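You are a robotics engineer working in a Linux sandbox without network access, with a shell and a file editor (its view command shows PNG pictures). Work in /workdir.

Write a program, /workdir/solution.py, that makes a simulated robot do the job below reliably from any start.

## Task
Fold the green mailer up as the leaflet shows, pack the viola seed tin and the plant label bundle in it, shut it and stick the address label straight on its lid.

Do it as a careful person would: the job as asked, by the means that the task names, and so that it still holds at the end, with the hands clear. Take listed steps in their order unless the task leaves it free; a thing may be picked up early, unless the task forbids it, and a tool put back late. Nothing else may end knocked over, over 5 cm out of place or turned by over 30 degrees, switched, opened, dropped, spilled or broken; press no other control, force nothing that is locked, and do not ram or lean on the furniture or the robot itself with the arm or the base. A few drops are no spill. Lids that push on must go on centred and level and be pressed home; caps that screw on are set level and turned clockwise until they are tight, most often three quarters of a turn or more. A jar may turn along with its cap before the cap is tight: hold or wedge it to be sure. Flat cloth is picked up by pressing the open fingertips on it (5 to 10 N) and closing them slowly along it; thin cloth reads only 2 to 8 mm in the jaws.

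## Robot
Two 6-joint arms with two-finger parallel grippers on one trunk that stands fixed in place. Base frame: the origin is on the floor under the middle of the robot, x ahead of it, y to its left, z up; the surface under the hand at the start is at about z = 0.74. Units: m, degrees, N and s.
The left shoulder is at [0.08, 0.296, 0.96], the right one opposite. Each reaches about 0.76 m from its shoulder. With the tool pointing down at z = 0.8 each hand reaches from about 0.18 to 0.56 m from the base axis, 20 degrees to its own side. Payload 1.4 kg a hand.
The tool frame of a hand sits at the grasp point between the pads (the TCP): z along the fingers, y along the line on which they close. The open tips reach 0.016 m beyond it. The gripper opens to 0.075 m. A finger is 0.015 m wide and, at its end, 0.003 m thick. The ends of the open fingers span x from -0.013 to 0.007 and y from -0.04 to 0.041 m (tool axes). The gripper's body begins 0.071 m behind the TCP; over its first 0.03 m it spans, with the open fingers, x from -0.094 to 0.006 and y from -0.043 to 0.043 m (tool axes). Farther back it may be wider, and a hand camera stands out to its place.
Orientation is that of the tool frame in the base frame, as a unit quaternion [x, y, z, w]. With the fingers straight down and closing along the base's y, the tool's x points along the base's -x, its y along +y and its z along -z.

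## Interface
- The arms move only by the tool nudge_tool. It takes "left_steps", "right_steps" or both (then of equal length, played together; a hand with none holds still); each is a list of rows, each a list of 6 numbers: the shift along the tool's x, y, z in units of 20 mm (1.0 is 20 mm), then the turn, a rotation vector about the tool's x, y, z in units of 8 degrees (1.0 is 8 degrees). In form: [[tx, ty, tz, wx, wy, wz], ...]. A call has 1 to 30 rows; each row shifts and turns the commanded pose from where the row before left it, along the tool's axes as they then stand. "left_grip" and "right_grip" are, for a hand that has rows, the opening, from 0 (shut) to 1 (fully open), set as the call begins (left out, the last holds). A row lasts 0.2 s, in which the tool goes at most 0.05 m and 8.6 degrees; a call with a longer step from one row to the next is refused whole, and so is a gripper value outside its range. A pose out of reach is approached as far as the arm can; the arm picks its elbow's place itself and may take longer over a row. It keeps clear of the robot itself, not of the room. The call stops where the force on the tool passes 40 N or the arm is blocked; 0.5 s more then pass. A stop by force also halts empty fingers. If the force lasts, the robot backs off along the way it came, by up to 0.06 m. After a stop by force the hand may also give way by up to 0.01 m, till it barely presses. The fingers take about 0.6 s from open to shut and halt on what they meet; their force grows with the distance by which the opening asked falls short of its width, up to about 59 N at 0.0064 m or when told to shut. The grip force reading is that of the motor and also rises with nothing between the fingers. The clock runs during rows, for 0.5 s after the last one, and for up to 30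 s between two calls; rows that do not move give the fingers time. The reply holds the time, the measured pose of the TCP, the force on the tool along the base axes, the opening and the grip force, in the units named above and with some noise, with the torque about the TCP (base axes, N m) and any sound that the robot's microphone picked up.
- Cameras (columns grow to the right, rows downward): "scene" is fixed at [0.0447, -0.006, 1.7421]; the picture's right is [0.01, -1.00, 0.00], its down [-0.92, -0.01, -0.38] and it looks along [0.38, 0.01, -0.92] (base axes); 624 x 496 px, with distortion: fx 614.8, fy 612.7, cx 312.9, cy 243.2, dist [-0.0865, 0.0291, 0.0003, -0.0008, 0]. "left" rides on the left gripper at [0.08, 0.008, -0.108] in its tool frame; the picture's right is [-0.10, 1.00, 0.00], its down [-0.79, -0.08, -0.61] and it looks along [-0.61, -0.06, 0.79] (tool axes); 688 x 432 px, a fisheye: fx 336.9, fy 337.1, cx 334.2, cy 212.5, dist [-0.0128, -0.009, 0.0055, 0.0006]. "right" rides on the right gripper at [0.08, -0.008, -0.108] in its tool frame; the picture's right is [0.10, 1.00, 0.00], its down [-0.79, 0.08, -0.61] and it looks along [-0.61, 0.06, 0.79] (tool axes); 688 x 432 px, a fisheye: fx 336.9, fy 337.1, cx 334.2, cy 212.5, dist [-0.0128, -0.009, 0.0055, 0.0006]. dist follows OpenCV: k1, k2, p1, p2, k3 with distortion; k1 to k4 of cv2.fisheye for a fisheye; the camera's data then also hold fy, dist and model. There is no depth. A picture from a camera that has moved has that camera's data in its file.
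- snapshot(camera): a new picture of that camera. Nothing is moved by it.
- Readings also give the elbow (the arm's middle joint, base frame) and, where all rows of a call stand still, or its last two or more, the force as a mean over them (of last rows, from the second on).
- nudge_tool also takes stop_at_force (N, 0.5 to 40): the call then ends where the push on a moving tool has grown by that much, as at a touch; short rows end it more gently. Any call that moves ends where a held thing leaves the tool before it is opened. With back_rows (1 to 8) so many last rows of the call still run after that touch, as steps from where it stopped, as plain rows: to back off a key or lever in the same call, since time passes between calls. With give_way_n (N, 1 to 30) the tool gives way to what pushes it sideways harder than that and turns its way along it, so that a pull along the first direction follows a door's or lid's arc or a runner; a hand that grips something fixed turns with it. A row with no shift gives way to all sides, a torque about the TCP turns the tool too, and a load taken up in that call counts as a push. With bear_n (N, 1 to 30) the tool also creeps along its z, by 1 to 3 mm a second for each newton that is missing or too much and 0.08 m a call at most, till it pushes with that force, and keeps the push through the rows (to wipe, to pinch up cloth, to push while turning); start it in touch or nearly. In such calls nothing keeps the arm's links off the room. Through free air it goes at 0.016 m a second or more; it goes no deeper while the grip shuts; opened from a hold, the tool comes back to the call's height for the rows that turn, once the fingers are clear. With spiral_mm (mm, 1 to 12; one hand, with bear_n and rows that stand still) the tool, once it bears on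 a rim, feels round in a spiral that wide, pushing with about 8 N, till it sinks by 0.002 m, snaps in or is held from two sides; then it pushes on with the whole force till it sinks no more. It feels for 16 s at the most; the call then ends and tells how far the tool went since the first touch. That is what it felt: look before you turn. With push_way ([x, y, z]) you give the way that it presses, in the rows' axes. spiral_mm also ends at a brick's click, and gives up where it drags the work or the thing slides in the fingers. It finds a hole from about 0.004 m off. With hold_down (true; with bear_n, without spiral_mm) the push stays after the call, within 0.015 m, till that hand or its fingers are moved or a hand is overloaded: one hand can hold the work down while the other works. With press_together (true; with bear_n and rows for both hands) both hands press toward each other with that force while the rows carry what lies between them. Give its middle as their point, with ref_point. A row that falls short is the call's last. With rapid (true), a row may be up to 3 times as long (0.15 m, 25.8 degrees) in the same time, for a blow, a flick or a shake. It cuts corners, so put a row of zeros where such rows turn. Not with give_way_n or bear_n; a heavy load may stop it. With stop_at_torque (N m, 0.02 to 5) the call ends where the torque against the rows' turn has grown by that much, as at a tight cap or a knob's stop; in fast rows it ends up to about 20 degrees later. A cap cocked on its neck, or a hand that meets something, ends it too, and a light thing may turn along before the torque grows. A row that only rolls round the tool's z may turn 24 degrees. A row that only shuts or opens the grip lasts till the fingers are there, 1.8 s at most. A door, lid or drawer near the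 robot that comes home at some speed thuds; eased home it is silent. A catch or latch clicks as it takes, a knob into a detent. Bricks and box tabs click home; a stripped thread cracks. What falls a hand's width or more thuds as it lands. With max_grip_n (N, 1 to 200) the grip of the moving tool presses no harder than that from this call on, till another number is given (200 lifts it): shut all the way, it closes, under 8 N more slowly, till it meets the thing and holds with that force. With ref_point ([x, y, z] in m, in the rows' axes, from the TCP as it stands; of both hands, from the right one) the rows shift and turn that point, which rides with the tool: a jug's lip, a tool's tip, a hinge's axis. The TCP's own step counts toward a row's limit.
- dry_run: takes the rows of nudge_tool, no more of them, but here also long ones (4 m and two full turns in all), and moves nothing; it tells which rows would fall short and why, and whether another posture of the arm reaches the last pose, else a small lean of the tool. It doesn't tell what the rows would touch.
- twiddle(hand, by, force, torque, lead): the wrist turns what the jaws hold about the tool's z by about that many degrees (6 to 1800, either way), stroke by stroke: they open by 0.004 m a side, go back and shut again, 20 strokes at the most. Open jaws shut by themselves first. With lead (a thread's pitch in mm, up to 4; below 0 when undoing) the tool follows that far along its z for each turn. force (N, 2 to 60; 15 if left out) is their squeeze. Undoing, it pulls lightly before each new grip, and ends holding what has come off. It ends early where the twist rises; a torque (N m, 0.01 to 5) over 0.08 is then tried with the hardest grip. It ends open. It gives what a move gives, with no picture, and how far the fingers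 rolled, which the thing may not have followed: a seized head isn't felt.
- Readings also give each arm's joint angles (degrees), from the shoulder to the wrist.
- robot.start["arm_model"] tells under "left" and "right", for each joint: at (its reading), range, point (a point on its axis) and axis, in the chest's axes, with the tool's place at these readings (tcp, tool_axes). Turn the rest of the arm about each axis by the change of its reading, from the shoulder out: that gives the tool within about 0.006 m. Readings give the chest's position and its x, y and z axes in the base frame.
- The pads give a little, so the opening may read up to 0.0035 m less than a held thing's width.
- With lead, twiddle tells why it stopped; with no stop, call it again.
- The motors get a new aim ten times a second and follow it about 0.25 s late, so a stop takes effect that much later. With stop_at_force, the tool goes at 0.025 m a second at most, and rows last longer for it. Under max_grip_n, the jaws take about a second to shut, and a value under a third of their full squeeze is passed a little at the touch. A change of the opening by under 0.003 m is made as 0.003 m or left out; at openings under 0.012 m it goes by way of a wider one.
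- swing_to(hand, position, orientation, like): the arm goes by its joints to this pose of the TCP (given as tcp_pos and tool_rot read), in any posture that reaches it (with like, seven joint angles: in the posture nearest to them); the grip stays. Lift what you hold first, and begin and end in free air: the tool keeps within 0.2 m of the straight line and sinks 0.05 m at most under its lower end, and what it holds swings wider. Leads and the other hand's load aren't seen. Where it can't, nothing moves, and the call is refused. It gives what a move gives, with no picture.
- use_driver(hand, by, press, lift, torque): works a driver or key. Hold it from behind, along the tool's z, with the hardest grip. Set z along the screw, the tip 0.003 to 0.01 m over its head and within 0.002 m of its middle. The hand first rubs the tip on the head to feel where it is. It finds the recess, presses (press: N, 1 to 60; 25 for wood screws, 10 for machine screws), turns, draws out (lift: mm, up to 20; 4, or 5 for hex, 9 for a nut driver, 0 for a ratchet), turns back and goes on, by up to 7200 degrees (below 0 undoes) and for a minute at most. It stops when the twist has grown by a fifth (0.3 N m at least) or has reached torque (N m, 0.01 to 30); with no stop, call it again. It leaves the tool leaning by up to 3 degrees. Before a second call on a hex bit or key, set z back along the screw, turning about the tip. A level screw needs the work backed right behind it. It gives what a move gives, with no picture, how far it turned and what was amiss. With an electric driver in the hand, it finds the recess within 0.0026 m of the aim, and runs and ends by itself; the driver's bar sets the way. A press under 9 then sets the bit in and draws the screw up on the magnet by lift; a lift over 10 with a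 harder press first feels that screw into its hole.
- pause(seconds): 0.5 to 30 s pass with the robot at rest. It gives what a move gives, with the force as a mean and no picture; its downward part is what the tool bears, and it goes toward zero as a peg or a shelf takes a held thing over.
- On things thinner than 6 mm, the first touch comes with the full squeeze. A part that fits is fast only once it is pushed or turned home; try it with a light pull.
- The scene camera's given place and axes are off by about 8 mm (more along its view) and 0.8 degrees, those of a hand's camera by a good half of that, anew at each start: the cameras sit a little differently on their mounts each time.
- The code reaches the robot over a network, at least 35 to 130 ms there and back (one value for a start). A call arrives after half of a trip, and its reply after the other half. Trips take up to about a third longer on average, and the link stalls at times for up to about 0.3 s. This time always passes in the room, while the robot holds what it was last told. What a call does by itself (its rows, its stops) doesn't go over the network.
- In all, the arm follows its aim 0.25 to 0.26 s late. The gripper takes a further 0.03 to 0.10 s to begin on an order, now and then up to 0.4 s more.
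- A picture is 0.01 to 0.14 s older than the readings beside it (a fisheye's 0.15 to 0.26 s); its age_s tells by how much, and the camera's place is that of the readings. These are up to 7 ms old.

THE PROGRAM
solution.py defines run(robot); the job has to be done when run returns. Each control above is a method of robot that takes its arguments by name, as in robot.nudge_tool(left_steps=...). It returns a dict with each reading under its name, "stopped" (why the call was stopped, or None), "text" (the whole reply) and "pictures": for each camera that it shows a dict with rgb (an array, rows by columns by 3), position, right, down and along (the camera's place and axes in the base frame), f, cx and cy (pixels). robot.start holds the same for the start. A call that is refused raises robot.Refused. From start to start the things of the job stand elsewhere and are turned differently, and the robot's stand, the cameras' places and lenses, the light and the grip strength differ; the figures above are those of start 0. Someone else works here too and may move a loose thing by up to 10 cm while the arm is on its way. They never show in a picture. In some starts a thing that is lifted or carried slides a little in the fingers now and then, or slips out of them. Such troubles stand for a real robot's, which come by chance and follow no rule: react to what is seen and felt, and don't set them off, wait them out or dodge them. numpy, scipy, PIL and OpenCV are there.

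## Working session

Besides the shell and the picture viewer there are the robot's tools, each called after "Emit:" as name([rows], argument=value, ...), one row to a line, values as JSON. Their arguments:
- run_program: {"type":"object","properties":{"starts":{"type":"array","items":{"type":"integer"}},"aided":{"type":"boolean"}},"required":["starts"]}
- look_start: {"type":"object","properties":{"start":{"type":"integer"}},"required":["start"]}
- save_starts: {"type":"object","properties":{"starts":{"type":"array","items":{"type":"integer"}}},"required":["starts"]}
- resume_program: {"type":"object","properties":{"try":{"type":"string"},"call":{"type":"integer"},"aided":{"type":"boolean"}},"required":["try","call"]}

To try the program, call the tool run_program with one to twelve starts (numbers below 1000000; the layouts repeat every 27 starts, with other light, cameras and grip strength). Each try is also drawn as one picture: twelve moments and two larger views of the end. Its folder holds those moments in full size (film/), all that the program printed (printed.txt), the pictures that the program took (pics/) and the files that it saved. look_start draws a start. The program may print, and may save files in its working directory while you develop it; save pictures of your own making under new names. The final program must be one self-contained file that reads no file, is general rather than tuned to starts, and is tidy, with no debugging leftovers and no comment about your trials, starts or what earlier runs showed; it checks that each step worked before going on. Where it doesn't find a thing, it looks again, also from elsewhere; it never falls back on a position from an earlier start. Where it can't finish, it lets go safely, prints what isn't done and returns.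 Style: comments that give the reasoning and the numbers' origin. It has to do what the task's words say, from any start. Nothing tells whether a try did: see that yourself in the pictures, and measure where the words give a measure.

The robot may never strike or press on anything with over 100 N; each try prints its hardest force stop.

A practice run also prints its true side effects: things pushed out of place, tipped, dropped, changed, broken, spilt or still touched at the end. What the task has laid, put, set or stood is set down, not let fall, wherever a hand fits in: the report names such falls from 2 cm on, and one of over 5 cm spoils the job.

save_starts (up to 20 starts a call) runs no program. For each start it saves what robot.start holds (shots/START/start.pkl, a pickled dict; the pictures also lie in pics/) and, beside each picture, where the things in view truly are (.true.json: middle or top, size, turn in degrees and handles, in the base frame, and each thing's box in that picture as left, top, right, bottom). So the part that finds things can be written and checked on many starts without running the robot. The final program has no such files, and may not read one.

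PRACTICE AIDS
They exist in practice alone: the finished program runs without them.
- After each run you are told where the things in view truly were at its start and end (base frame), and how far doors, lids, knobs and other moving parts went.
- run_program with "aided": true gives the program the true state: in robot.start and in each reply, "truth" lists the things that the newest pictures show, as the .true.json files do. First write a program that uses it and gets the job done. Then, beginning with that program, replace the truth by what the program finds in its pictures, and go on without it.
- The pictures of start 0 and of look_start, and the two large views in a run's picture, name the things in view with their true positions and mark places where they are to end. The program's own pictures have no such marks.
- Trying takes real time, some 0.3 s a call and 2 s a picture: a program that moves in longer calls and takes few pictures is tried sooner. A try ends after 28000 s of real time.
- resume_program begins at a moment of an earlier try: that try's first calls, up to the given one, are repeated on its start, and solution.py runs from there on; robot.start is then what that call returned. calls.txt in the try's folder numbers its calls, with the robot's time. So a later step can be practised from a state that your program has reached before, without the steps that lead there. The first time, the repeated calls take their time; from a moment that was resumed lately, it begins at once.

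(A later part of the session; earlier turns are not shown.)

```bash
cd /workdir && cat src/5_watch.py src/6_survey.py
```

```text
# ---------------------------------------------------------------------------- following the mailer

def misfit(mailer, pictures, reach):
    """Counts the edge points farther than about reach from the model, and the model's points on background."""
    total, dots = 0.0, mailer.dots()
    for picture in pictures:
        match = match_edges(mailer, picture, picture.eye, picture.axes)
        squares = (match.gap / np.where(match.firm, reach, 0.6 * reach)) ** 2
        total += np.where(match.firm, 1, 0.4) @ (squares / (1 + squares)) + 2 * picture.lookup(picture.background, dots).sum()
    return total


def explained(mailer, pictures):
    """The share of the outline in all pictures that the model accounts for."""
    matches = [match_edges(mailer, picture, picture.eye, picture.axes) for picture in pictures]
    hits = np.concatenate([(abs(m.gap) < 3 + m.depth / 250)[m.firm] for m in matches])
    return hits.sum() / max(len(hits), 60)


def refit(before, pictures, expected, locked, unsure=False):
    """Creases just worked on may be anywhere from where they were to beyond where they are
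    expected, and after a mishap any crease may be anywhere. They are scanned through that span,
    and then everything is polished together."""
    if unsure:
        expected = {**before.angles, **expected}
    if before.angles['back'] > 45:  # the upright lid sways at any touch, and its end is far out
        expected = {'lid': before.angles['lid'], **expected}
    doubts = {crease: 20 if crease in expected else 4 for crease in CREASES if crease not in locked}
    spans = {crease: (0, 90) if unsure else sorted((before.angles[crease], expected[crease]))
             for crease in doubts if crease in expected}

    def cost(mailer, reach):
        return misfit(mailer, pictures, reach) + sum(abs(mailer.angles[c] - expected[c]) for c in spans) / 10

    def scan(mailer, reach):
        for crease, (low, high) in spans.items():
            tries = [mailer.with_angles(**{crease: angle}) for angle in np.arange(low - 15, high + 25, 6)]
            mailer = min([mailer] + tries, key=lambda m: cost(m, reach))
        return mailer

    def polish(mailer, reaches):
        mailer = fit_mailer(mailer, pictures, (20, 20, 10), doubts, (0.8, 0.2), reaches).mailer
        # Seen edge-on, a wall could lean inward by any amount, but it never rests beyond upright.
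        return mailer.with_angles(**{wall: min(mailer.angles[wall], 92) for wall in ('front', 'back')})

    starts = [before.with_angles(**expected), before][:1 + (len(spans) > 1)]
    rough = [polish(scan(start, 7), (16, 10, 7)) for start in starts]
    return polish(scan(min(rough, key=lambda m: cost(m, 4)), 3.5), (7, 5, 3, 2))


class Watcher(Rig):
    """Keeps the mailer's pose and crease angles up to date."""

    def __init__(self, robot):
        super().__init__(robot)
        self.locked = set()  # creases that can no longer move, or no longer be seen
        self.expected = {}  # creases worked on since the last look, and where they should be now

    def angles(self, arm):
        """The crease angles, with this arm's side under the left side's names."""
        return {name: self.mailer.angles[arm.own(name)] for name in CREASES if not name.endswith('_r')}

    def lock(self, arm, **angles):
        angles = {arm.own(name): angle for name, angle in angles.items()}
        self.mailer = self.mailer.with_angles(**angles)
        self.locked = self.locked | set(angles)

    def expect(self, arm, **angles):
        self.expected = {**self.expected, **{arm.own(name): angle for name, angle in angles.items()}}

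    def look(self, *more, unsure=False):
        """Refit the mailer to new pictures. An arm that pushes bends unread, so its camera is left out."""
        self.pictures = [self.picture(camera) for camera in ['scene'] + [a.name for a in self.arms if not a.push.any()]]
        self.mailer, self.expected = self.track(self.pictures + list(more), self.expected, unsure), {}

    def confirm(self, arm, *more, **least):
        """Look, and make sure that these creases are folded at least so far."""
        self.look(*more)
        for name, angle in least.items():
            self.check(self.angles(arm)[name] >= angle, f'the crease {arm.own(name)} is at {self.angles(arm)[name]:.0f} degrees')

    def track(self, pictures, expected, unsure):
        mailer = refit(self.mailer, pictures, expected, self.locked, unsure)
        if explained(mailer, pictures) < 0.7:  # it may have been moved: up to 10 cm, and turned
            poses = self.mailer.pose + grid(*[np.arange(-132, 133, 12)] * 2, np.arange(-36, 37, 6))
            moved = Mailer(search_pose(self.mailer.with_angles(**expected), pictures, poses)[0].pose, self.mailer.angles)
            mailer = min(mailer, refit(moved, pictures, expected, self.locked), key=lambda m: misfit(m, pictures, 4))
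        return mailer


# ---------------------------------------------------------------------------- the rest of the table

# patches are the rectangles that one sees from above, outermost first, with their colours. sure
# is the correlation that a clear view of the thing passes and nothing else on the table reaches.
Thing = namedtuple('Thing', 'name length width height sure patches')
TIN = Thing('viola seed tin', 85, 55, 17, 0.66, (
    (105, 75, (0.75, 0.75, 0.78)), (86, 56, (0.65, 0.55, 1.15)), (77, 47, (1.8, 1.85, 1.95)), (66, 24, (1.45, 1.45, 1.65))))
BUNDLE = Thing('plant label bundle', 120, 22, 16, 0.7, (
    (140, 46, (0.85, 0.85, 0.85)), (112, 23, (1.6, 1.5, 1.28)), (43, 23, (1.3, 1.05, 0.6))))
LABEL = Thing('address label', 85, 60, 75, 0.8, ((105, 100, (0.4, 0.45, 0.55)), (85, 60, (1.5, 1.6, 1.8))))
# Brightness, then two colour differences. These count for more, since shadows leave them alone.
OPPONENTS = np.array([[1, 1, 1], [5, 0, -5], [4, -8, 4]], np.float32).T

Sighting = namedtuple('Sighting', 'score frame shift yaw')  # the last two on the plane that was searched


def ticks(span, step):
    count = int(span / step / 2)
    return step * np.arange(-count, count + 1)


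def template(thing, step):
    along, across = (ticks(side, step) for side in thing.patches[0][:2])
    image = np.zeros((len(along), len(across), 3)) + thing.patches[0][2]
    for length, width, colour in thing.patches[1:]:
        cover = np.outer(*(np.clip((side / 2 - abs(t)) / step + 0.5, 0, 1) for side, t in ((length, along), (width, across))))
        image += cover[..., None] * (colour - image)
    return image.astype(np.float32) @ OPPONENTS


def locate(thing, picture, plane, reach):
    """What looks most like the thing, lying on that plane within reach of its origin. By
    correlation from coarse to fine."""
    colours, (origin, axes), yaw = picture.rgb @ OPPONENTS, plane, 0
    centre = origin + thing.height * axes[:, 2]
    for step, reach, turns in ((3, reach, ticks(180, 8)), (1, 6, ticks(12, 2)), (0.5, 2, ticks(3, 0.3))):
        model, found = template(thing, step), []
        along, across = (ticks(side + 2 * reach, step) for side in thing.patches[0][:2])
        flat = grid(along, across, [0]).reshape(len(along), len(across), 3)
        for turn in yaw + turns:
            points = centre + flat @ (axes @ about(Z, turn)).T
            view = cv2.remap(colours, picture.pixels(points).astype(np.float32), None, cv2.INTER_LINEAR)
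            scores = np.nan_to_num(cv2.matchTemplate(view, model, cv2.TM_CCOEFF_NORMED))
            row, column = np.unravel_index(scores.argmax(), scores.shape)
            found.append((scores.max(), turn, points[row + len(model) // 2, column + model.shape[1] // 2]))
        score, yaw, centre = max(found, key=lambda f: f[0])
    centre, yaw = centre - thing.height * axes[:, 2], (yaw + 90) % 180 - 90
    return Sighting(score, (centre, axes @ about(Z, yaw)), (centre - origin) @ axes, yaw)


class Room:
    """A map of the table: its edge, and what stands on it in three classes of height."""

    STEP = 5
    CELLS = np.stack(np.meshgrid(np.arange(110, 820, STEP), np.arange(-620, 620, STEP), TABLE_Z, indexing='ij'), -1)[:, :, 0]

    def __init__(self, pictures):
        """The pictures show the flat blank, which counts as bare table."""
        self.times_bare = sum(self.shown(picture, picture.table | picture.mailer) for picture in pictures)
        bare = ndimage.binary_opening(sum(self.shown(picture, picture.table) for picture in pictures) >= 2, iterations=4)
        hull = cv2.convexHull(cv2.findNonZero(bare.astype(np.uint8)))
        self.top = cv2.fillConvexPoly(np.zeros(bare.shape, np.uint8), hull, 1) > 0
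        self.outside = self.distances(self.top)
        self.places, self.obstacles = {}, {}

    def shown(self, picture, mask):
        """The cells that show within a mask, slivers aside."""
        return picture.lookup(cv2.morphologyEx(mask.astype(np.uint8), cv2.MORPH_OPEN, np.ones((7, 7))), self.CELLS).astype(int)

    def distances(self, inside):
        """From that region to each cell; negative within."""
        if not inside.any():
            return np.full(inside.shape, 1000.0)
        return self.STEP * (ndimage.distance_transform_edt(~inside) - ndimage.distance_transform_edt(inside) - 0.5 + inside)

    def under(self, thing, length, width, shift=0):
        if thing not in self.places:
            return np.zeros_like(self.top)
        origin, axes = self.places[thing]
        return (abs((self.CELLS - origin) @ axes - shift * X)[..., :2] < (length / 2, width / 2)).all(-1)

    def update(self, pictures):
        self.times_bare += sum(self.shown(picture, picture.table) for picture in pictures)
        covered = ndimage.binary_opening((self.times_bare < 2) & (self.outside < -10), iterations=2)
        # The feeder stands behind and under the label, which sticks to whatever brushes it.
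        feeder = self.distances(self.under(LABEL, 130, 122, 37) | self.under(LABEL, LABEL.length + 16, LABEL.width + 16))
        low = covered | self.under(TIN, TIN.length, TIN.width) | self.under(BUNDLE, BUNDLE.length, BUNDLE.width)
        # The table shows again behind what lies flat, but not behind a standing leaflet.
        tall = ndimage.binary_propagation(self.CELLS[..., 0] > 780, mask=covered & (feeder > 35)) & covered
        self.obstacles = {25: self.distances(low), LABEL.height: feeder, 400: self.distances(tall)}

    def lookup(self, field, points):
        cells = np.rint((points[..., :2] - self.CELLS[0, 0, :2]) / self.STEP).astype(int)
        return field[np.clip(cells[..., 0], 0, len(field) - 1), np.clip(cells[..., 1], 0, field.shape[1] - 1)]

    def clearance(self, points, credit=0):
        """From each point to the nearest obstacle. All but the low ones may be credited with more."""
        fields = self.lookup(np.stack(list(self.obstacles.values()), -1), points)
        heights = np.array(list(self.obstacles))
        return (np.maximum(fields, points[..., 2:] - TABLE_Z - heights + credit) + credit * (heights > 25)).min(-1)


class Surveyor(Watcher):
    """Knows where the loose things lie."""

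    def __init__(self, robot):
        super().__init__(robot)
        self.room, self.pictures = None, []
        self.loose = [TIN, BUNDLE, LABEL]

    def hand_for(self, thing):
        return self.right if thing is LABEL else self.left

    def notice(self, thing, pictures, reach=None):
        """Note where the thing is, from the first picture that shows it: within reach of where it
        was, or else anywhere on its hand's side of the table."""
        centre = self.room.places[thing][0] if reach else self.hand_for(thing).mirror @ vec(430, 270, 0)
        for picture in pictures:
            if picture.arm in (None, self.hand_for(thing)):
                sighting = locate(thing, picture, flat_frame(*centre[:2], 0), reach or 330)
                if sighting.score > thing.sure:
                    self.room.places[thing] = sighting.frame
                    return True
        return False

    def sight_at(self, thing, pictures, point, reach, turn=np.eye(3)):
        """The best sighting on a plane that is given in the mailer's frame."""
        origin, axes = self.mailer.frame
        return max((locate(thing, picture, (origin + axes @ point, axes @ turn), reach) for picture in pictures),
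                   key=lambda sighting: sighting.score)

    def search(self, thing):
        """Look from one place after another, high enough to pass over the open lid's wings."""
        arm = self.hand_for(thing)
        for x, y in ((260, 340), (420, 330), (500, 420), (330, 480), (480, 270), (260, 200)):
            self.go(arm, To(vec(x, y, 200), leaning(25 * (x > 400), 0)), frame=flat_frame(0, 0, 0), gap=OPEN, stride=35, still=1)
            if self.notice(thing, [self.picture(arm.name), self.picture('scene')]):
                return
        raise Trouble(f'the {thing.name} was not found')

    def survey(self):
        pictures = self.calibrate()
        self.room, self.pictures = Room(pictures), pictures[-1:]
        for thing in self.loose:
            if not self.notice(thing, sorted(pictures[::-1], key=lambda picture: picture.fisheye)[:10]):
                self.search(thing)
                self.park(self.hand_for(thing))
        self.room.update(self.pictures)

    def hover(self, thing, approach):
        """Bring the hand over the thing and look again just before touching it: it may have been moved."""
        arm = self.hand_for(thing)
        for _ in range(4):
            origin, axes = self.room.places[thing]
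            approach((origin, axes))
            if not self.notice(thing, [self.picture(arm.name)], 140):
                self.search(thing)
            elif norm(self.room.places[thing][0] - origin) < 15 and abs(self.room.places[thing][1][:, 0] @ axes[:, 1]) < 0.17:
                new = self.room.places[thing]
                return new[0], new[1] @ about(Z, 180 * (new[1][:, 0] @ axes[:, 0] < 0))
        raise Trouble(f'the {thing.name} could not be made out from close by')
```

```bash
cd /workdir && sed -n 1,260p src/7_fold.py
```

```text
# ---------------------------------------------------------------------------- folding

PAD = vec(5, OPEN / 2, 16)  # the front corner of the outer finger's pad, with the jaws open
READY = To(vec(-20, 195, 120), leaning(10, -25))  # beside the mailer, with all of it in view
OVERLOOK = To(vec(-15, 180, 190), leaning(0, -25, -90))  # from there the front wall is not seen edge-on
SIDE_HOLD = To(vec(-15, 89.5, 30), leaning(40, 0))  # leaning well clear of the upright lid


def finger(offset):
    """The end of the finger that stands this far out along the closing line."""
    return vec(-3, offset, 16)


def jaws_on(panel, u, v, approach, flip=1, **angles):
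    """Jaws on a panel's point, coming from a given direction."""
    return spot(panel, u, v, **angles), pointing(-unit(approach), -flip * facing(panel, **angles))


def flap_in_line(parent, approach, **angles):
    """The angle at which a side flap of that panel points along the approach."""
    return np.degrees(np.arctan2(approach @ facing(parent, **angles), approach[1]))


class Holder(Surveyor):
    """Holding the mailer still, and shifting it."""

    def stand_by(self, arms, place):
        """Near the chest, or when much turned, the mailer's own frame would be a poor guide."""
        x, y, yaw = self.mailer.pose
        frame = flat_frame(max(x, 350), y, np.clip(yaw, -15, 15))
        self.move({arm: [place._replace(push=0)] for arm in arms}, frame=frame, stride=35)
        for arm in arms:
            if norm(self.at(arm, frame=frame) - place.point) > 6:  # the count of the command has gone astray
                self.settle(arm)
                self.go(arm, place, frame=frame)

    def ready(self, *arms):
        self.stand_by(arms, READY)

    def side_views(self, *arms):
        """Pictures from above the side walls; the hands end ready."""
        self.ready(*arms)
        self.stand_by(arms, OVERLOOK)
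        pictures = [self.picture(arm.name) for arm in arms]
        self.ready(*arms)
        return pictures

    def pin(self, arm, u, v, turn, force, gap=41, via=()):
        """Press the card on the table with both fingertips; one alone would let it swivel."""
        if arm.push.any():
            self.unpin(arm)
        self.go(arm, *via, To(vec(u, v, 28), turn), gap=gap, stride=30)
        self.go(arm, To(vec(u, v, 11)), To(vec(u, v, 3), rows=3), To(push=-force * Z, rows=5))
        self.look()
        self.check(norm(self.at(arm)[:2] - (u, v)) < 20, 'the mailer was not under the hand')

    def unpin(self, arm, *then):
        self.go(arm, To(push=0), To(self.aimed_at(arm) + 24 * Z), *then)

    def hold_floor(self, arm, u=8, v=33, turn=leaning(34, -6), gap=41):
        """In over the side, between the ears, leaning away from the upright lid."""
        self.pin(arm, u, v, turn, 13, gap, via=[To(vec(-30, 150, 100), turn), To(vec(u - 28, v, 90))])

    def leave_floor(self, arm):
        self.unpin(arm, To(vec(-20, 45, 90)), To(vec(-25, 150, 105)))
        self.ready(arm)

    def grip_side(self, arm):
        """Pinch a finished side wall, which is 9 mm thick."""
        self.go(arm, To(SIDE_HOLD.point + vec(-40, 0, 70), SIDE_HOLD.turn), gap=36, stride=30)
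        self.go(arm, To(SIDE_HOLD.point + vec(-10, 0, 30)), SIDE_HOLD, stride=12, still=1)
        self.pinch(arm, 40, between=(6, 13))

    def hold_side(self, arm):
        self.grip_side(arm)
        self.go(arm, To(push=-14 * Z))
        self.look()

    def leave_side(self, arm):
        point = self.at(arm)
        self.go(arm, To(point + 3 * Z, push=0, rows=3))
        self.go(arm, To(rows=2), To(vec(point[0] - 30, point[1], 95)), gap=30)
        self.ready(arm)

    def slide(self, arm, pose):
        """Move the tray by a side wall."""
        self.stand_by([self.other(arm)], READY._replace(point=READY.point + norm(pose[:2] - self.mailer.pose[:2]) * Y))
        self.grip_side(arm)
        point, turn = arm.local(arm.true_pose(arm.q), self.mailer.frame, TIP)
        self.mailer = Mailer(pose, self.mailer.angles)
        self.go(arm, To(point + 2 * Z, turn), stride=15, still=1)
        self.leave_side(arm)
        self.ready(self.other(arm))
        self.look()

    def drag(self, grip, lean, pose):
        """Slide the blank under a fingertip on each side. It trails, so the hands go a little farther."""
        (origin, axes), goal = self.mailer.frame, flat_frame(*pose)
        ends = {arm: arm.mirror @ axes.T @ (goal[0] + goal[1] @ arm.mirror @ grip - origin) for arm in self.arms}
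        rows = 4 + int(max(norm(end - grip) for end in ends.values()) / 12)
        turn = leaning(lean, -20, -80)
        self.move({arm: [To(grip + vec(0, 30, 80), turn), To(grip + 30 * Z)] for arm in ends}, gap=0, stride=35)
        self.move({arm: [To(grip + 11 * Z), To(grip + 3 * Z, rows=2), To(push=-6 * Z)] for arm in ends})
        self.move({arm: [To(push=3.5 * unit(end - grip) - 6 * Z),
                         To(end + 7 * unit(end - grip) + 3 * Z, arm.mirror @ axes.T @ goal[1] @ arm.mirror @ turn, rows=rows),
                         To(rows=2), To(end + 3 * Z, push=-4 * Z), To(push=0), To(end + 40 * Z)] for arm, end in ends.items()})
        self.mailer = Mailer(pose, self.mailer.angles)
        self.ready(*self.arms)
        self.look()

    def ways_to_shift(self):
        """Each is a method and its arguments, to which the new pose is to be added."""
        if self.mailer.angles['lid'] > 80:
            return [(Holder.drag, vec(0, 62, 61), lean) for lean in (0, 18)]
        finished = [(Holder.slide, arm) for arm in self.arms if arm.own('outer') in self.locked]
        back = self.mailer.angles['back']
        grips = [(vec(0, 135, 0), lean) for lean in (0, 18) if lean or back < 60]
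        grips += [(vec(82, 112, 0), lean) for lean in (0, 18) if back < 8]
        return finished or [(Holder.drag, *grip) for grip in grips]


class Folder(Holder):
    """The folds. Card springs back to about 0.6 of the farthest it was held for 15 s, so each
    crease is taken far past its place and held there."""

    def prise(self, arm, panel, u, edge, lean, shares, farthest, thrust, lift):
        """Card that lies flat cannot be pinched. Pushed against its cut edge, a pad has friction
        enough to lift it and set a first fold. shares say how the creases split that fold."""
        helper = self.other(arm)
        bearing = helper.push[2] * Z
        self.go(arm, To(vec(u, edge + 30, 90)), To(vec(u, edge + 10, 30), leaning(lean, -14, 15)), tip=PAD, gap=OPEN, stride=30)
        self.go(arm, To(vec(u, edge + 4, 7)), To(vec(u, edge + 4, -1), push=-2 * Z, rows=3), tip=PAD, still=1)
        self.expect(arm, **{name: 0.45 * share * farthest for name, share in shares.items()})
        # The fingertip may stick on the table short of the edge; too hard a push makes it jump over.
        for force in (3, 5, 7, 9):
            self.move({arm: [To(vec(u, edge - 3, -1), push=vec(0, -force, -2.5), rows=3)],
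                       helper: [To(push=bearing - force / 3 * Y, rows=3)]}, tip=PAD, still=1)
            if self.at(arm, PAD)[1] < edge - 1 - 0.45 * force:  # the arm bends 0.45 mm a newton unread
                break
        self.mark(f'edge{force}')
        self.move({arm: [To(push=vec(0, -thrust, -2), rows=3)], helper: [To(push=bearing - thrust / 2 * Y, rows=3)]}, tip=PAD)
        # From 30 degrees on friction matters less and less, and the thrust fades.
        slopes = np.arange(0, farthest + 1, 7)
        thrusts = thrust * np.interp(slopes, (35, 80), (1, 0.3))
        self.move({arm: [To(spot(panel, u, edge, 0, **{name: share * a for name, share in shares.items()}) - 3 * Z,
                            push=about(X, a) @ vec(0, -t, lift), rows=1) for a, t in zip(slopes, thrusts)],
                   helper: [To(push=bearing - t * np.cos(np.radians(a)) / 2 * Y, rows=1) for a, t in zip(slopes, thrusts)]},
                  tip=PAD)
        self.mark('prised')
        self.move({arm: [To(self.at(arm, PAD) + vec(0, 20, 12), push=0), To(vec(u, edge + 25, 85))],
                   helper: [To(push=bearing, rows=2)]}, tip=PAD)
        self.look()

    def edge_height(self, arm, panel, u, edge):
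        return spot(panel, u, edge, 0, **self.angles(arm))[2]

    def prise_up(self, arm, panel, u, edge, *how):
        """Until a finger fits under the edge."""
        for shift in (0, -6, 6, 0):
            if self.edge_height(arm, panel, u, edge) < 14:
                self.prise(arm, panel, u + shift, edge, *how)
        self.check(self.edge_height(arm, panel, u, edge) >= 14, f'the {arm.own(panel)} flap would not lift')

    def grip_flap(self, arm, grip, edge, squeeze, gap=24):
        """Bring the lower finger in under the edge of a prised flap, then pinch it."""
        lower = TIP - gap / 2 * np.sign(grip.turn[2, 1]) * Y
        under = vec(edge[0], edge[1] + 3, max(edge[2] - 12, 7))
        end = grip.point + grip.turn @ (lower - TIP)
        self.go(arm, To(under + vec(0, 22, 45), grip.turn), To(under + vec(0, 10, 5)), tip=lower, gap=gap)
        self.go(arm, To(under), To(np.r_[end[:2], max(end[2], 6)]), tip=lower, stride=8, still=1)
        self.pinch(arm, squeeze, grip._replace(rows=3))

    def grip_raised(self, arm, grip, squeeze, gap, away, middle):
        """Along the fingers onto a flap that stands clear of the table. It need not lie in line
        with them: the jaws pass on both sides of its middle and bend it into line as they shut."""
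        _, closing, fingers = grip.turn.T
        astride = grip.point + closing * (closing @ (middle - grip.point))
        self.go(arm, To(astride - away * fingers, grip.turn), gap=gap)
        self.go(arm, To(astride), stride=11, still=1)
        self.pinch(arm, squeeze, grip._replace(rows=3))

    def let_go(self, arm, gap, away):
        point, turn = arm.local(arm.aim, self.mailer.frame, TIP)
        self.go(arm, To(rows=2), To(point - away * turn[:, 2]), gap=gap)

    # ------------------------------------------------------------------------ back and front walls

    @staticmethod
    def on_wing(wall, push=None, slant=-0.1, lid=-3):
        """Jaws on the lid's wing, whose crease turns as the wall rises so that the wrist need not."""
        angles, approach = dict(back=wall, lid=lid), unit(vec(slant, 0.8, 0.6))
        return To(*jaws_on('wing', 170, 102, approach, wing=flap_in_line('lid', approach, **angles), **angles), push)

    def grip_wing(self, arm, squeeze=22):
        now = self.angles(arm)
        self.grip_raised(arm, self.on_wing(now['back'], slant=0, lid=now['lid']), squeeze, 41, 75, spot('wing', 175, 118, **now))
        return now['back']

    def lift_back_wall(self, arm):
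        """By the lid's wing, which is a long lever: 3.3 N there yields the wall's crease."""
        helper, wall = self.other(arm), self.angles(arm)['back']
        if wall > 35:
            return
        if wall < 8 and self.edge_height(arm, 'wing', 178, 133.7) < 14:
            self.pin(helper, 150, 40, leaning(15, -25, -90), 18, gap=30, via=[To(vec(60, 100, 90))])
            self.prise_up(arm, 'wing', 178, 133.7, 15, dict(wing=1), 77, 13, 4)
        self.pin(helper, 5, 45, leaning(22, -8, -90), 17, gap=0)
        if wall < 8:
            self.grip_flap(arm, self.on_wing(0, lid=0), spot('wing', 175, 133.7, 0, **self.angles(arm)), 22)
        else:
            self.grip_wing(arm)
        self.expect(arm, back=48, wing=12)
        self.go(arm, *[self.on_wing(a, min(3.3, a / 4) * facing('back', back=a)) for a in np.linspace(wall, 98, 14)[1:]],
                stride=10)
        self.hold_still(arm, 8)
        self.go(arm, *[self.on_wing(a, (a - 56) / 13 * facing('back', back=a)) for a in np.linspace(98, 56, 6)])
        self.let_go(arm, 45, 60)
        self.unpin(helper, To(vec(-10, 120, 80)))
        self.ready(*self.arms)
        self.confirm(arm, back=30)

    def overfold_back_wall(self, arm):
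        """The lid comes down over the floor, so the helper holds its own side flap. The push goes
        downward as soon as it can, which keeps the blank from turning."""
        def pressing(wall, share=1.0):
            across = 3.3 * facing('back', back=wall)
            down = -3.5 / max(0.58, abs(np.cos(np.radians(wall)))) * Z
            return self.on_wing(wall, share * (across + np.clip((wall - 95) / 25, 0, 1) * (down - across)), slant=0)

        helper = self.other(arm)
        self.pin(helper, 10, 140, leaning(12, -30), 17, gap=0)
        wall = self.grip_wing(arm)
        self.expect(arm, back=88, lid=4, wing=-4, back_ear=-15, back_ear_r=-15)
        self.go(arm, *[pressing(a, min(1, (a - wall) / 40)) for a in np.linspace(wall, 166, 17)[1:]], stride=10, still=1)
        self.hold_still(arm, 20)
        self.go(arm, *[pressing(a, (a - 98) / 68) for a in np.linspace(166, 98, 10)])
        self.let_go(arm, 45, 60)
        self.unpin(helper)
        self.ready(*self.arms)
        self.confirm(arm, back=78)

    @staticmethod
    def on_ear(wall, flip=1, slant=0.0):
        approach = unit(vec(slant, 0.8, 0.6))
        return To(*jaws_on('front_ear', -88, 108, approach, flip, front=wall,
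                           front_ear=flap_in_line('front', approach, front=wall)))

    def grip_ear(self, arm, *how):
        now = self.angles(arm)
        self.grip_raised(arm, self.on_ear(now['front'], *how), 50, 38, 55, spot('front_ear', -88, 122, **now))
        return now['front']

    def lift_front_wall(self, arm):
        """By its ear. The wrist's roll ends at 104 degrees."""
        wall = self.angles(arm)['front']
        if wall < 15:
            self.grip_flap(arm, self.on_ear(0), spot('front_ear', -85, 138, 0, **self.angles(arm)), 50)
        else:
            self.grip_ear(arm)
        self.expect(arm, front=50, front_ear=25)
```

```bash
cd /workdir && sed -n 260,500p src/7_fold.py
```

```text
        self.expect(arm, front=50, front_ear=25)
        self.go(arm, *[self.on_ear(a, slant=max(0, a - 80) / 200) for a in np.linspace(wall, 104, 14)[1:]], stride=10, still=1)
        self.hold_still(arm, 0.5)
        self.go(arm, *[self.on_ear(a) for a in np.linspace(90, 56, 5)])
        self.let_go(arm, 34, 55)
        self.confirm(arm, front=35)

    def fold_front_wall(self, arm):
        """Once it is lifted, the same hold with the hand half a turn back takes the wall as far as it goes."""
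        helper = self.other(arm)
        if self.angles(arm)['front'] < 15 and self.edge_height(arm, 'front_ear', -78, 138) < 14:
            self.pin(helper, -76, 108, leaning(16, -20, -90), 14, gap=26)  # in line with the thrust
            self.prise_up(arm, 'front_ear', -78, 138, 10, dict(front_ear=1), 77, 10, 2.5)
            self.unpin(helper)
        self.hold_floor(helper, 18, 40, leaning(27, 0), OPEN)
        if self.angles(arm)['front'] < 35:
            self.lift_front_wall(arm)
        wall = self.grip_ear(arm, -1, -0.15)
        self.expect(arm, front=85, front_ear=0)
        self.go(arm, *[self.on_ear(a, -1, -0.15) for a in np.linspace(wall, 160, 14)[1:]], stride=10, still=1)
        self.hold_still(arm, 20)
        self.go(arm, *[self.on_ear(a, -1, -0.15) for a in np.linspace(160, 97, 8)[1:]])
        self.let_go(arm, 45, 60)
        self.ready(arm)
        self.leave_floor(helper)
        self.confirm(arm, *self.side_views(*self.arms), front=72)

    # ------------------------------------------------------------------------ ears

    def fold_ear(self, arm, wall):
        """Sweep the ear round with the shut fingertips until it nearly lies on its wall."""
        ear, lean = wall + '_ear', min(self.angles(arm)[wall], 82)  # the first touch pushes the wall out
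        # At the back, the lean keeps the hand's body from getting behind the lid's wing.
        u, turn, farthest, force = (78.5, leaning(38, -35, 25), 168, 2.5) if wall == 'back' else (-78.5, leaning(0, -22), 152, 2)

        def behind(angle, share=0.0, radius=34, off=5):
            angles = {wall: lean, ear: angle}
            return To(spot(ear, u, EAR_V + radius, -off, **angles), turn, share * force * facing(ear, **angles))

        first = min(-15, self.angles(arm)[ear])  # the wall's overfold has bent it back
        outside = behind(first, 0, 75, 12)
        self.go(arm, To(outside.point + 50 * Z, turn), outside, behind(first, 0, 34, 12), gap=0)
        self.expect(arm, **{wall: 72, ear: 95})
        self.go(arm, *[behind(a, 1) for a in np.linspace(10, farthest, 15)], still=1)
        self.mark(ear)
        self.wait(15)
        clear = behind(80, 0, 34, 25)
        self.go(arm, *[behind(a, (a - 90) / 75) for a in np.linspace(farthest, 90, 5)], clear,
                To(clear.point + vec(-20 * (u > 0), 30, 50)))
        self.confirm(arm, *self.side_views(arm), **{ear: 78})

    def fold_ears(self, arm):
        self.hold_floor(self.other(arm))
        for wall in ('front', 'back'):
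            if self.angles(arm)[wall + '_ear'] < 78:
                self.fold_ear(arm, wall)
        self.leave_floor(self.other(arm))

    # ------------------------------------------------------------------------ side walls

    def seat_front_wall(self, arm):
        """A folded crease stays anywhere within some 20 degrees, and the ears' sweep pushed it out."""
        def outside(wall, force=0):
            return To(spot('front', -98.5, 62, -5, front=wall), leaning(15, -20), force * X)

        start = outside(min(75, self.angles(arm)['front']) - 25)
        self.expect(arm, front=86)
        self.go(arm, To(start.point + vec(0, 30, 60), start.turn), start, outside(80, 1), outside(95, 2), gap=0, still=1)
        self.mark('seat')
        self.go(arm, To(start.point + 10 * X, push=0), To(start.point + vec(0, 40, 60)), READY)

    def seat_back_wall(self, arm):
        """By the wing, and a little short of upright, which keeps the wing out of the side flap's way."""
        now = self.angles(arm)
        self.grip_wing(arm, 50)
        if now['wing'] > 8:
            self.expect(arm, wing=-4)
            self.go(arm, *[self.on_wing(now['back'], 0, slant, now['lid']) for slant in (0.25, 0.5, 0.65)], stride=6, still=1)
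            self.hold_still(arm, 8)
        self.expect(arm, back=83)
        self.go(arm, self.on_wing(91, facing('back', back=91), 0.1, 4), stride=6, still=2)
        self.mark('seat')
        self.go(arm, self.on_wing(83, 0, 0.1, 5), stride=6)
        self.let_go(arm, 30, 70)
        self.ready(arm)

    def push_lid_back(self, arm):
        """Once a side wall holds the back wall, a push on the wing bends both it and the lid backward."""
        now = self.angles(arm)

        def before(share, force, off=4):
            angles = dict(back=88, lid=now['lid'] - share * (now['lid'] + 22), wing=now['wing'] - share * (now['wing'] + 25))
            return To(spot('wing', 170, 116, THICKNESS + off, **angles), leaning(28, -22), -force * facing('wing', **angles))

        start = before(0, 0, 20)
        self.go(arm, To(start.point + vec(-15, 25, 55), start.turn), start, gap=0)
        self.expect(arm, lid=-2, wing=-6)
        self.go(arm, *[before(share, 5 * share) for share in np.linspace(0.2, 1, 5)], still=1)
        self.mark('lid')
        self.wait(8)
        self.go(arm, before(0.5, 0), To(vec(20, 135, 130)), READY)

    def make_way(self, arm):
        """The ears only lie level, under the side wall's fold, while their walls are near upright.
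        And the side flap, which reaches to u = 50, has to rise in front of the wing."""
        for _ in range(3):
            now, fixed = self.angles(arm), self.other(arm).own('outer') in self.locked
            in_the_way = spot('wing', 173, 133.7, **now)[0] < 54
            needs = [(self.seat_front_wall, now['front'] < 84 and not fixed),
                     (self.seat_back_wall, (now['back'] < 80 or in_the_way) and not fixed),
                     (self.push_lid_back, in_the_way and fixed)]
            if not any(needed for _, needed in needs):
                return
            for remedy, needed in needs:
                if needed:
                    remedy(arm)
            self.look()

    def raise_side(self, arm):
        """Curl the rim up, pinch it and stand the whole flap up, which folds the outer wall's foot."""
        def on_rim(outer, curl, force=0):
            angles = dict(outer=outer, top=curl / 2, inner=curl / 2)
            point, turn = jaws_on('inner', 0, 200, folded('inner', angles)[1][:, 1], **angles)
            return To(point, turn @ about(Y, -22), force * facing('outer', **angles))

        # The two creases at the wall's top are half as stiff as its foot's, so they take most of it.
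        self.prise_up(arm, 'inner', -6, RIM_V, 22, dict(outer=0.16, top=0.42, inner=0.42), 84, 8, 2.2)
        now = self.angles(arm)
        if self.edge_height(arm, 'inner', 0, RIM_V) > 42:
            outer, curl = now['outer'], min(now['top'] + now['inner'], 110 - now['outer'])
            grip = on_rim(outer, curl)._replace(point=spot('inner', 0, 200, **now))
            self.grip_raised(arm, grip, 30, 38, 50, spot('inner', 0, 210, **now))
        else:
            outer, curl, grip = 0, 36, on_rim(0, 36)
            self.go(arm, To(vec(-8, 245, 70), grip.turn), To(vec(-8, 245, 30)), To(vec(-8, 235, 9)), To(vec(0, 203, 9), rows=3),
                    tip=TIP - 19 * np.sign(grip.turn[2, 1]) * Y, gap=38)
            self.go(arm, grip._replace(rows=3), still=1)
            self.pinch(arm, 30)
        self.expect(arm, outer=38, top=10, inner=8, wing=now['wing'])
        self.go(arm, *[on_rim(outer + t * (88 - outer), np.interp(t, [0, 0.57, 1], [curl, 0.4 * curl, 6]), 2)
                       for t in np.linspace(0, 1, 12)[1:]], still=1)
        self.hold_still(arm, 0.5)
        self.go(arm, *[on_rim(a, 12) for a in (75, 62, 52)])
        self.let_go(arm, 50, 50)
        self.confirm(arm, outer=30)

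    def roll_side(self, arm):
        """The inner finger pushes the flap upright and bends it over; then the jaws straddle the wall,
        slide down it and squeeze it double, and a push down clicks the tabs into the floor."""
        def behind(outer, curl, force=3):
            angles = dict(outer=outer, top=curl - 15, inner=15)
            return To(spot('inner', 0, INNER_V + 18, -3, **angles), leaning(31, -28), force * facing('inner', **angles))

        now = self.angles(arm)
        curl = np.clip(now['top'] + now['inner'] - 10, 17, 90)
        start = behind(min(50, now['outer'] + 4), curl)
        self.go(arm, To(start.point + vec(0, 45, 50), start.turn), To(start.point + vec(0, 30, -5)),
                To(start.point + vec(0, 5, -3)), tip=finger(-26.5), gap=49.5)
        self.expect(arm, outer=90, top=82, inner=98)
        self.go(arm, *[behind(a, curl + 3) for a in (55, 70, 85, 92)], *[behind(92, a, 5.5) for a in np.linspace(curl, 105, 6)[1:]],
                tip=finger(-26.5), still=1)
        self.mark('arc')
        self.go(arm, To(vec(0, 94, 48), leaning(31, -20), vec(0, -1, -3), 3), tip=finger(18), gap=36, still=1)
        self.go(arm, To(vec(0, 95, 24), leaning(31, -6), vec(0, -1, -2), 4), To(vec(0, 95, 17), leaning(31, 0), 0, 2),
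                tip=finger(18), still=1)
        self.mark('down')
        for squeeze in (12, 12, 18):
            self.go(arm, To(vec(0, 90, 15), rows=3), gap=0, still=5)
            self.mark('squeezed')
            # A hard squeeze locks the layers by friction. Jaws that have jammed do not take a new limit.
            self.go(arm, gap=0, squeeze=squeeze, still=2)
            for force in (10, 16, 22):
                if arm.squeeze < 25 and self.sounds.count('click') < 2:
                    self.go(arm, To(vec(0, 90, 14), push=-force * Z, rows=2), still=1)
                    self.mark(force)
            if self.sounds.count('click') >= 2:
                break
            self.go(arm, To(push=0))
            self.go(arm, To(rows=2), To(vec(0, 90, 18)), gap=12.5)
        self.leave_side(arm)

    def press_side(self, arm):
        """Tabs that have caught but not clicked go home under a push on the wall's inner top edge."""
        top = vec(-8, 87.5, 63)
        self.go(arm, To(top + vec(-15, 30, 50), leaning(20, -5, -90)), To(top + 12 * Z), gap=0)
        self.go(arm, To(top, rows=3))
        for force in (12, 20):
            self.go(arm, To(push=-force * Z, rows=4), still=1)
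            self.mark(f'press{force}')
        self.unpin(arm, To(top + vec(-20, 60, 50)))
        self.ready(arm)

    def lock_side(self, arm):
        def standing():
            now = self.angles(arm)
            return now['outer'] > 80 and now['top'] + now['inner'] > 160

        self.sounds = ''
        if not standing():
            self.roll_side(arm)
        if self.sounds.count('click') < 2:
            self.confirm(arm, *self.side_views(arm))
            self.check(standing(), f'the {arm.name} wall sprang open again')
            self.press_side(arm)
            self.check('click' in self.sounds, f'the tabs of the {arm.name} wall did not click')
        self.lock(arm, outer=90, top=82, inner=98, front_ear=90, back_ear=90)

    def fold_side(self, arm):
        helper = self.other(arm)
        if self.angles(arm)['outer'] < 22 and min(self.angles(arm)[ear] for ear in ('front_ear', 'back_ear')) < 65:
            self.fold_ears(arm)
        if helper.own('outer') in self.locked:
            self.hold_side(helper)
        else:
            self.hold_floor(helper)
        if self.angles(arm)['outer'] < 30:
            self.make_way(arm)
            self.raise_side(arm)
        if self.angles(arm)['outer'] < 70:
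            self.make_way(arm)
        if helper.own('outer') not in self.locked:  # on the floor it would be in the way
            self.pin(helper, 0, 130, leaning(32, -12), 12, via=[To(vec(-25, 40, 90)), To(vec(-25, 130, 90))])
        self.lock_side(arm)
        if helper.own('outer') in self.locked:
            self.leave_side(helper)
        else:
            self.unpin(helper)
            self.ready(helper)
        self.look()
```

```bash
cd /workdir && cat src/8_pack.py src/9_label.py
```

```text
# ---------------------------------------------------------------------------- packing and shutting

# The fingers thicken to 15 mm at the rim's height and the upright lid leaves the wrist little
# room. So the tin goes to the back with the hand leaning away from the lid, and the bundle before it.
BERTHS = {TIN: (vec(15, -10, 0), 14), BUNDLE: (vec(-25, -5, 0), -3)}
GRIP_HEIGHT = 7  # of the fingertips above the thing's underside
LANE = 265  # the v at which a hand, turned any way, passes the lid's wing

Grip = namedtuple('Grip', 'thing frame point turn pitch')


def on_lid(lid, turn, force=0, off=0):
    return To(spot('lid', TUCK_U - 29, 10, -off, back=90, lid=lid), turn, -force * Z)


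class Packer(Folder):
    """From the finished tray to the shut box."""

    def __init__(self, robot):
        super().__init__(robot)
        self.grip = None

    def grip_for(self, thing, frame):
        """The most nearly upright grip across a thing that is in reach and clear of the mailer."""
        arm, card = self.left, self.mailer.dots()
        options = []
        for pitch, roll, flip in grid((0, 10, 20, 35), (0, -12, 12, -24, 24), (0, 180)):
            turn = about(Z, flip) @ about(X, roll) @ leaning(pitch, 0)
            q = arm.joints_at(To(GRIP_HEIGHT * Z, turn), frame)
            centres, radii = arm.balls(q)
            room = (np.minimum(norm(centres[:, None] - card).min(1), self.room.clearance(centres)) - radii).min()
            room = min(room, arm.chest_room(chest_guards(*arm.told_pose(q))))
            spare = min(leeway(q).min(), leeway(arm.joints_at(To(-85 * turn[:, 2], turn), frame)).min() + 8)
            cost = pitch + 1.2 * abs(roll) + 5 * max(0, 14 - spare) + 3 * max(0, 15 - room) - spare / 10
            options.append((cost, Grip(thing, frame, GRIP_HEIGHT * Z, turn, pitch)))
        return min(options, key=lambda option: option[0])[1]

    def by_the_lane(self, end, turn, height):
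        """A way for the left hand round the lid's wing; it turns while it is well clear."""
        start = self.at(self.left)
        if norm((end - start)[:2]) < 40 and norm(rotvec_of(self.mailer.frame[1] @ turn @ self.left.aim[1].T)) < 0.5:
            return []
        return [To(vec(start[0], max(start[1], LANE), height)), To(vec(end[0], max(end[1], LANE), height), turn)]

    def carrier(self):
        """The hand that has a thing in it. The pads give a little, so the opening reads up to 3.5 mm short."""
        if self.grip and (self.grip.thing is LABEL or abs(self.left.gap + 1 - self.grip.thing.width) < 4):
            return self.hand_for(self.grip.thing)
        return None

    def put_back(self):
        """Set down what is in the hand where it was taken from."""
        arm, grip = self.carrier(), self.grip
        self.go(arm, To(grip.point + 100 * Z, grip.turn), To(grip.point + 15 * Z), To(grip.point, rows=4), frame=grip.frame)
        self.go(arm, To(rows=3), To(grip.point - 70 * grip.turn[:, 2]), frame=grip.frame, gap=min(OPEN, arm.gap + 20))
        self.grip = None

    def pick(self, thing):
        arm, gap, grips = self.left, min(OPEN, thing.width + 22), []

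        def approach(frame):
            grips.append(self.grip_for(thing, frame))
            origin, axes = self.mailer.frame
            turn = axes.T @ frame[1] @ grips[-1].turn
            above = (frame[0] - origin) @ axes + GRIP_HEIGHT * Z - 90 * turn[:, 2]
            self.go(arm, *self.by_the_lane(above, turn, 105), To(above, turn), gap=gap, stride=35, still=1)

        frame = self.hover(thing, approach)
        grip = grips[-1]._replace(frame=frame)
        # With a sideways lean, one open finger hangs lower than the other.
        low = max(GRIP_HEIGHT, 2 + gap / 2 * abs(grip.turn[2, 1]))
        self.go(arm, To(low * Z - 25 * grip.turn[:, 2], grip.turn), To(low * Z, rows=4), frame=frame, still=1)
        self.go(arm, To(GRIP_HEIGHT * Z, rows=3), frame=frame, gap=0, squeeze=25, still=4)
        self.mark('gripped')
        self.grip = grip
        self.check(self.carrier(), f'the jaws missed the {thing.name}')

    def stow(self, thing, pitch):
        """It is carried just high enough to pass over what lies about, and lifted beside the tray."""
        arm, (berth, lean) = self.left, BERTHS[thing]
        turn = about(Y, -lean) @ leaning(0, -pitch, -90)
        # The lower edge of the tilted thing meets the floor first.
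        seat = berth + (THICKNESS + GRIP_HEIGHT + thing.width / 2 * abs(np.sin(np.radians(lean)))) * Z
        above, beside = seat + 72 * about(Y, -lean) @ Z, vec(-10, 195, 44)
        start = self.at(arm)
        if start[1] > 110 or start[0] > 60:
            self.go(arm, To(vec(*start[:2], max(start[2], 44))), *self.by_the_lane(beside, turn, 44), To(beside, turn), stride=25)
            self.go(arm, To(beside + 41 * Z))
        self.go(arm, To(above, turn), stride=25, still=1)
        self.mark('above')
        self.go(arm, To(0.2 * above + 0.8 * seat), To(seat - 1 * Z, rows=4), stride=10, still=1)
        self.mark('seated')
        self.check(self.carrier(), f'the {thing.name} slipped from the jaws')
        self.go(arm, gap=thing.width + 5.5, still=3)
        self.grip = None
        if thing is TIN:  # it now lies under the rear finger, and the front one can push it home
            self.go(arm, To(vec(-4, berth[1], 13), rows=4), tip=finger(-21), gap=42, still=1)
            self.mark('pushed')
            self.go(arm, To(vec(-10, berth[1], 16)), tip=finger(-21))
        self.go(arm, To(above + 15 * Z), stride=12, still=1)

    def pack(self, thing):
        arm = self.left
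        if not self.carrier():
            self.place_for(Packer.stow, [(thing, 10)], reaching_in=True)
            self.pick(thing)
        self.stow(thing, self.grip.pitch)
        sighting = self.sight_at(thing, [self.picture(arm.name)], BERTHS[thing][0] + THICKNESS * Z, 35)
        self.mark(f'score {sighting.score:.2f} {sighting.shift}')
        self.go(arm, To(vec(-20, 150, 110)))
        self.ready(arm)
        self.look()
        self.check(sighting.score > 0.4, f'the {thing.name} does not show in the tray')
        self.loose.remove(thing)
        del self.room.places[thing]

    def fold_tuck(self, arm, farthest=145):
        """Pinched from the side and rolled over its crease; a push would only shut the lid."""
        self.hold_side(self.other(arm))
        now, approach = self.angles(arm), unit(vec(0.02, 1, 0.25))

        def on_tuck(angle, away=0):
            angles = dict(back=now['back'], lid=now['lid'], tuck=angle)
            point, turn = jaws_on('tuck', TUCK_U + 33, 55, approach, -1, **angles)
            # Beyond a right angle, a push on the flap no longer bends the lid.
            return To(point + away * approach, turn, np.interp(angle, (85, 115), (0, 7)) * facing('tuck', **angles))

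        halfway = To(vec(20, 180, 230), pointing(-unit(vec(0, 1, 1.2)), -X))
        # The wrist's roll ends short of an unfolded flap, so the jaws begin 20 degrees on.
        first = max(20, now['tuck'])
        self.go(arm, halfway, on_tuck(now['tuck'], 60)._replace(turn=on_tuck(first).turn), gap=44, stride=30)
        self.go(arm, To(on_tuck(now['tuck']).point), stride=12, still=1)
        self.pinch(arm, 40, on_tuck(first)._replace(rows=4))
        self.expect(arm, lid=4, tuck=70)
        self.go(arm, *[on_tuck(a) for a in np.linspace(first, farthest, 14)[1:]], still=1)
        self.hold_still(arm, 15)
        self.go(arm, *[on_tuck(a) for a in np.linspace(farthest, 0.58 * farthest, 7)[1:]])
        self.go(arm, To(rows=2), on_tuck(0.58 * farthest, 60), gap=26)
        self.go(arm, halfway._replace(point=vec(0, 200, 190)), READY, stride=30)
        self.leave_side(self.other(arm))
        self.confirm(arm, tuck=52)

    def fold_wing(self, arm):
        self.hold_side(self.other(arm))
        now = self.angles(arm)

        def behind(angle, share=1.0, off=4):
            # The lid gives some degrees under the push.
            angles = dict(back=now['back'], lid=now['lid'] + 4 * share * np.cos(np.radians(angle)), wing=angle)
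            return To(spot('wing', 166, WING_V + 40, -off, **angles), leaning(np.interp(angle, (0, 150), (-5, 38)), -50),
                      4 * share * facing('wing', **angles))

        # The finger is 20 mm wide at its end, and the lid's lean is only known to 5 degrees.
        start, clear = behind(min(0, now['wing']), 0, 26), behind(85, 0, 20).point
        self.go(arm, To(vec(10, 200, 140), start.turn), To(start.point + vec(3, 45, 30)), start, gap=0, still=1)
        self.expect(arm, wing=98)
        self.go(arm, *[behind(a) for a in np.linspace(8, 158, 16)], still=1)
        self.mark('wing')
        self.wait(15)
        self.go(arm, *[behind(a, (a - 90) / 70) for a in np.linspace(158, 90, 5)], To(clear, push=0), To(clear + vec(-10, 70, 30)),
                READY)
        self.leave_side(self.other(arm))
        self.confirm(arm, wing=82)

    def tuck_in(self, arm):
        """The flap only clears the front wall when bent beyond 106 degrees. One fingertip presses on
        it and so brings the lid down; the other then comes on the lid, and the fork holds the corner bent."""
        now = self.angles(arm)

        def on_tuck(lid, tuck, lean, force=0, off=0, rows=2):
            return To(spot('tuck', TUCK_U + 25, 10, -off, back=now['back'], lid=max(lid, now['lid']), tuck=tuck),
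                      leaning(lean, -10, -90), -force * Z, rows)

        def front(gap):
            return vec(3, -gap / 2 - 1, 16)

        lid, tuck = now['lid'], now['tuck']
        self.go(arm, To(vec(0, 170, 220), leaning(6, -10, -90)), on_tuck(lid, tuck, 6, 0, 35, None), on_tuck(lid, tuck, 6, 0, 8),
                tip=front(40), gap=40, stride=30)
        self.go(arm, on_tuck(lid, tuck, 6), on_tuck(lid, max(tuck, 88), 6, 3), on_tuck(lid + 2, 100, 6, 6),
                on_tuck(lid + 7, 108, 6, 8.5), tip=front(40), still=1)
        self.mark('press')
        self.go(arm, *[on_tuck(max(a, lid + 10), *rest) for a, *rest in ((20, 108, 6, 7), (32, 103, 6, 5), (43, 100, 8, 4))],
                tip=front(40), still=1)
        self.mark('43')
        self.go(arm, on_tuck(48, 120, 17, 3.5, rows=3), tip=front(28), gap=28, still=2)
        self.mark('fork')
        self.go(arm, on_tuck(60, 120, 26, 3, rows=3), tip=front(28), still=1)
        self.mark('60')
        self.go(arm, on_tuck(74, 118, 34, 3, rows=3), tip=front(28), still=1)
        self.mark('in')
        # Let go now, the lid would spring up again. So the rear finger stays on it while the hand
        # turns upright, which lifts the front finger out, and then presses it home.
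        self.go(arm, on_lid(77, leaning(34, -10, -90), 3)._replace(rows=2), on_lid(77, leaning(-4, -10, -90), 4),
                tip=vec(3, 17, 16), gap=34, still=1)
        self.mark('upright')
        self.press_home(arm, leaning(-4, -10, -90), vec(3, 17, 16))

    def press_home(self, arm, turn, tip):
        """The flap's friction on the front wall then keeps the lid shut."""
        self.expect(arm, lid=91, tuck=88)
        self.go(arm, on_lid(90, turn, 5)._replace(rows=5), on_lid(90, turn, 10)._replace(rows=3), tip=tip, still=1)
        self.mark('pressed')
        self.wait(15)
        self.go(arm, on_lid(90, turn), on_lid(90, turn, off=60), READY, tip=tip)
        self.confirm(arm, lid=86)

    def press_lid(self, arm):
        lid, turn = self.angles(arm)['lid'] + self.angles(arm)['back'] - 90, leaning(8, -5)
        self.go(arm, on_lid(lid, turn, off=50), on_lid(lid, turn, off=8), gap=0)
        self.press_home(arm, turn, TIP)

    def shut(self, arm):
        if self.angles(arm)['lid'] < 64:
            self.tuck_in(arm)
        else:
            self.press_lid(arm)
        self.lock(arm, wing=90, wing_r=90, tuck=88)


# ---------------------------------------------------------------------------- the label

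LABEL_PLACE = vec(-1, 19, 61)  # on the shut lid as the leaflet shows it, in the right hand's mirrored frame
LOOSE_LABEL = LABEL._replace(height=0)  # off its feeder


def on_label(lean):
    """The right hand's jaws, one above the other, for a label that lies along u."""
    return leaning(lean, 0, -90)


class Labeller(Packer):

    def peel(self):
        """Pinch the end that hangs over the feeder and lift the label off from that end."""
        arm, end = self.right, vec(-LABEL.length / 2, 0, LABEL.height)

        def approach(frame):
            self.go(arm, To(end + vec(-60, 0, 60), on_label(42)), frame=frame, gap=34, stride=35, still=1)

        frame = self.hover(LABEL, approach)
        self.go(arm, To(end + vec(-30, 0, 4), on_label(42)), To(end + vec(15, 0, 2)), frame=frame, stride=10, still=1)
        self.pinch(arm, 20, between=(-1, 2))
        self.grip = Grip(LABEL, frame, end + vec(15, 0, 2), on_label(42), 42)
        self.go(arm, *[To(end + vec(u, 0, z)) for u, z in ((12, 15), (7, 40), (-8, 80), (-28, 100))], frame=frame, stride=10, still=1)

    def lay(self, free=70):
        """The far end touches first; the rest is lowered about it, so that it cannot land askew."""
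        arm = self.right

        def held(slope, lean, off=-1):
            reach = free * vec(np.cos(np.radians(slope)), 0, -np.sin(np.radians(slope)))
            return To(LABEL_PLACE + LABEL.length / 2 * X - reach + off * Z, on_label(lean))

        self.go(arm, To(vec(0, 150, 175), on_label(50)), held(37, 58, 45), held(37, 58, 12), stride=25, still=1)
        self.mark('over')
        self.picture('left'), self.picture('right')
        self.go(arm, held(37, 58), stride=4, still=1)
        self.mark('touch')
        self.go(arm, held(28, 60), held(18, 62), held(10, 62), held(4, 62), stride=4, still=1)
        self.mark('down')

    def let_go_of_label(self):
        """The glue holds on to the lower finger, so the left hand pins the label meanwhile."""
        middle = MIRROR @ LABEL_PLACE + vec(12, 4, 0)
        self.go(self.left, To(vec(20, 120, 160), leaning(-5, -30, -90)), To(middle + 40 * Z), To(middle + 8 * Z), gap=0)
        self.go(self.left, To(middle, rows=3), To(push=-8 * Z, rows=3))
        self.mark('pinned')
        start = self.aimed_at(self.right) + 6 * on_label(62)[:, 1] * np.sign(on_label(62)[2, 1])
        self.go(self.right, To(start, rows=2), gap=12, still=2)
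        self.grip, self.loose = None, []
        self.go(self.right, To(start - 35 * X), stride=4)
        self.mark('out')
        self.go(self.right, To(start + vec(-40, 20, 40)), READY)
        self.unpin(self.left, READY)

    def rub_label(self):
        arm = self.right
        for u, v in ((15, 18), (15, -18), (33, 0), (-10, 0), (-33, 0), (-33, -20), (-33, 20)):
            point = LABEL_PLACE + vec(u, v, 0)
            self.go(arm, To(point + 18 * Z, leaning(12, -10)), To(point, rows=4), To(push=-5 * Z, rows=2), To(rows=1),
                    To(point + 18 * Z, push=0, rows=2), gap=0)
        self.ready(arm)

    def stick(self):
        if LABEL in self.loose:
            self.lay()
            self.let_go_of_label()
        self.rub_label()

    def inspect(self):
        """The label has to show on the lid, wholly within it and straight, and the lid has to be shut."""
        self.confirm(self.right, lid=86)
        seen = self.sight_at(LOOSE_LABEL, self.pictures, MIRROR @ LABEL_PLACE, 40)
        self.mark(f'score {seen.score:.2f} {seen.shift} {seen.yaw:.1f}')
        if seen.score < 0.6:
            self.loose.append(LABEL)
            raise Trouble('the label does not show on the lid')
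        # The lid is 104 mm deep, which leaves the label 10 mm at either end.
        if abs(seen.yaw) > 5 or abs(seen.shift[0]) > 10:
            print(f'Not well done: the label is {abs(seen.yaw):.0f} degrees askew and {norm(seen.shift):.0f} mm off its place.')

    def label(self):
        if LABEL in self.loose and not self.carrier():
            self.place_for(Labeller.stick, [()])
            self.peel()
        self.stick()
        self.inspect()
```

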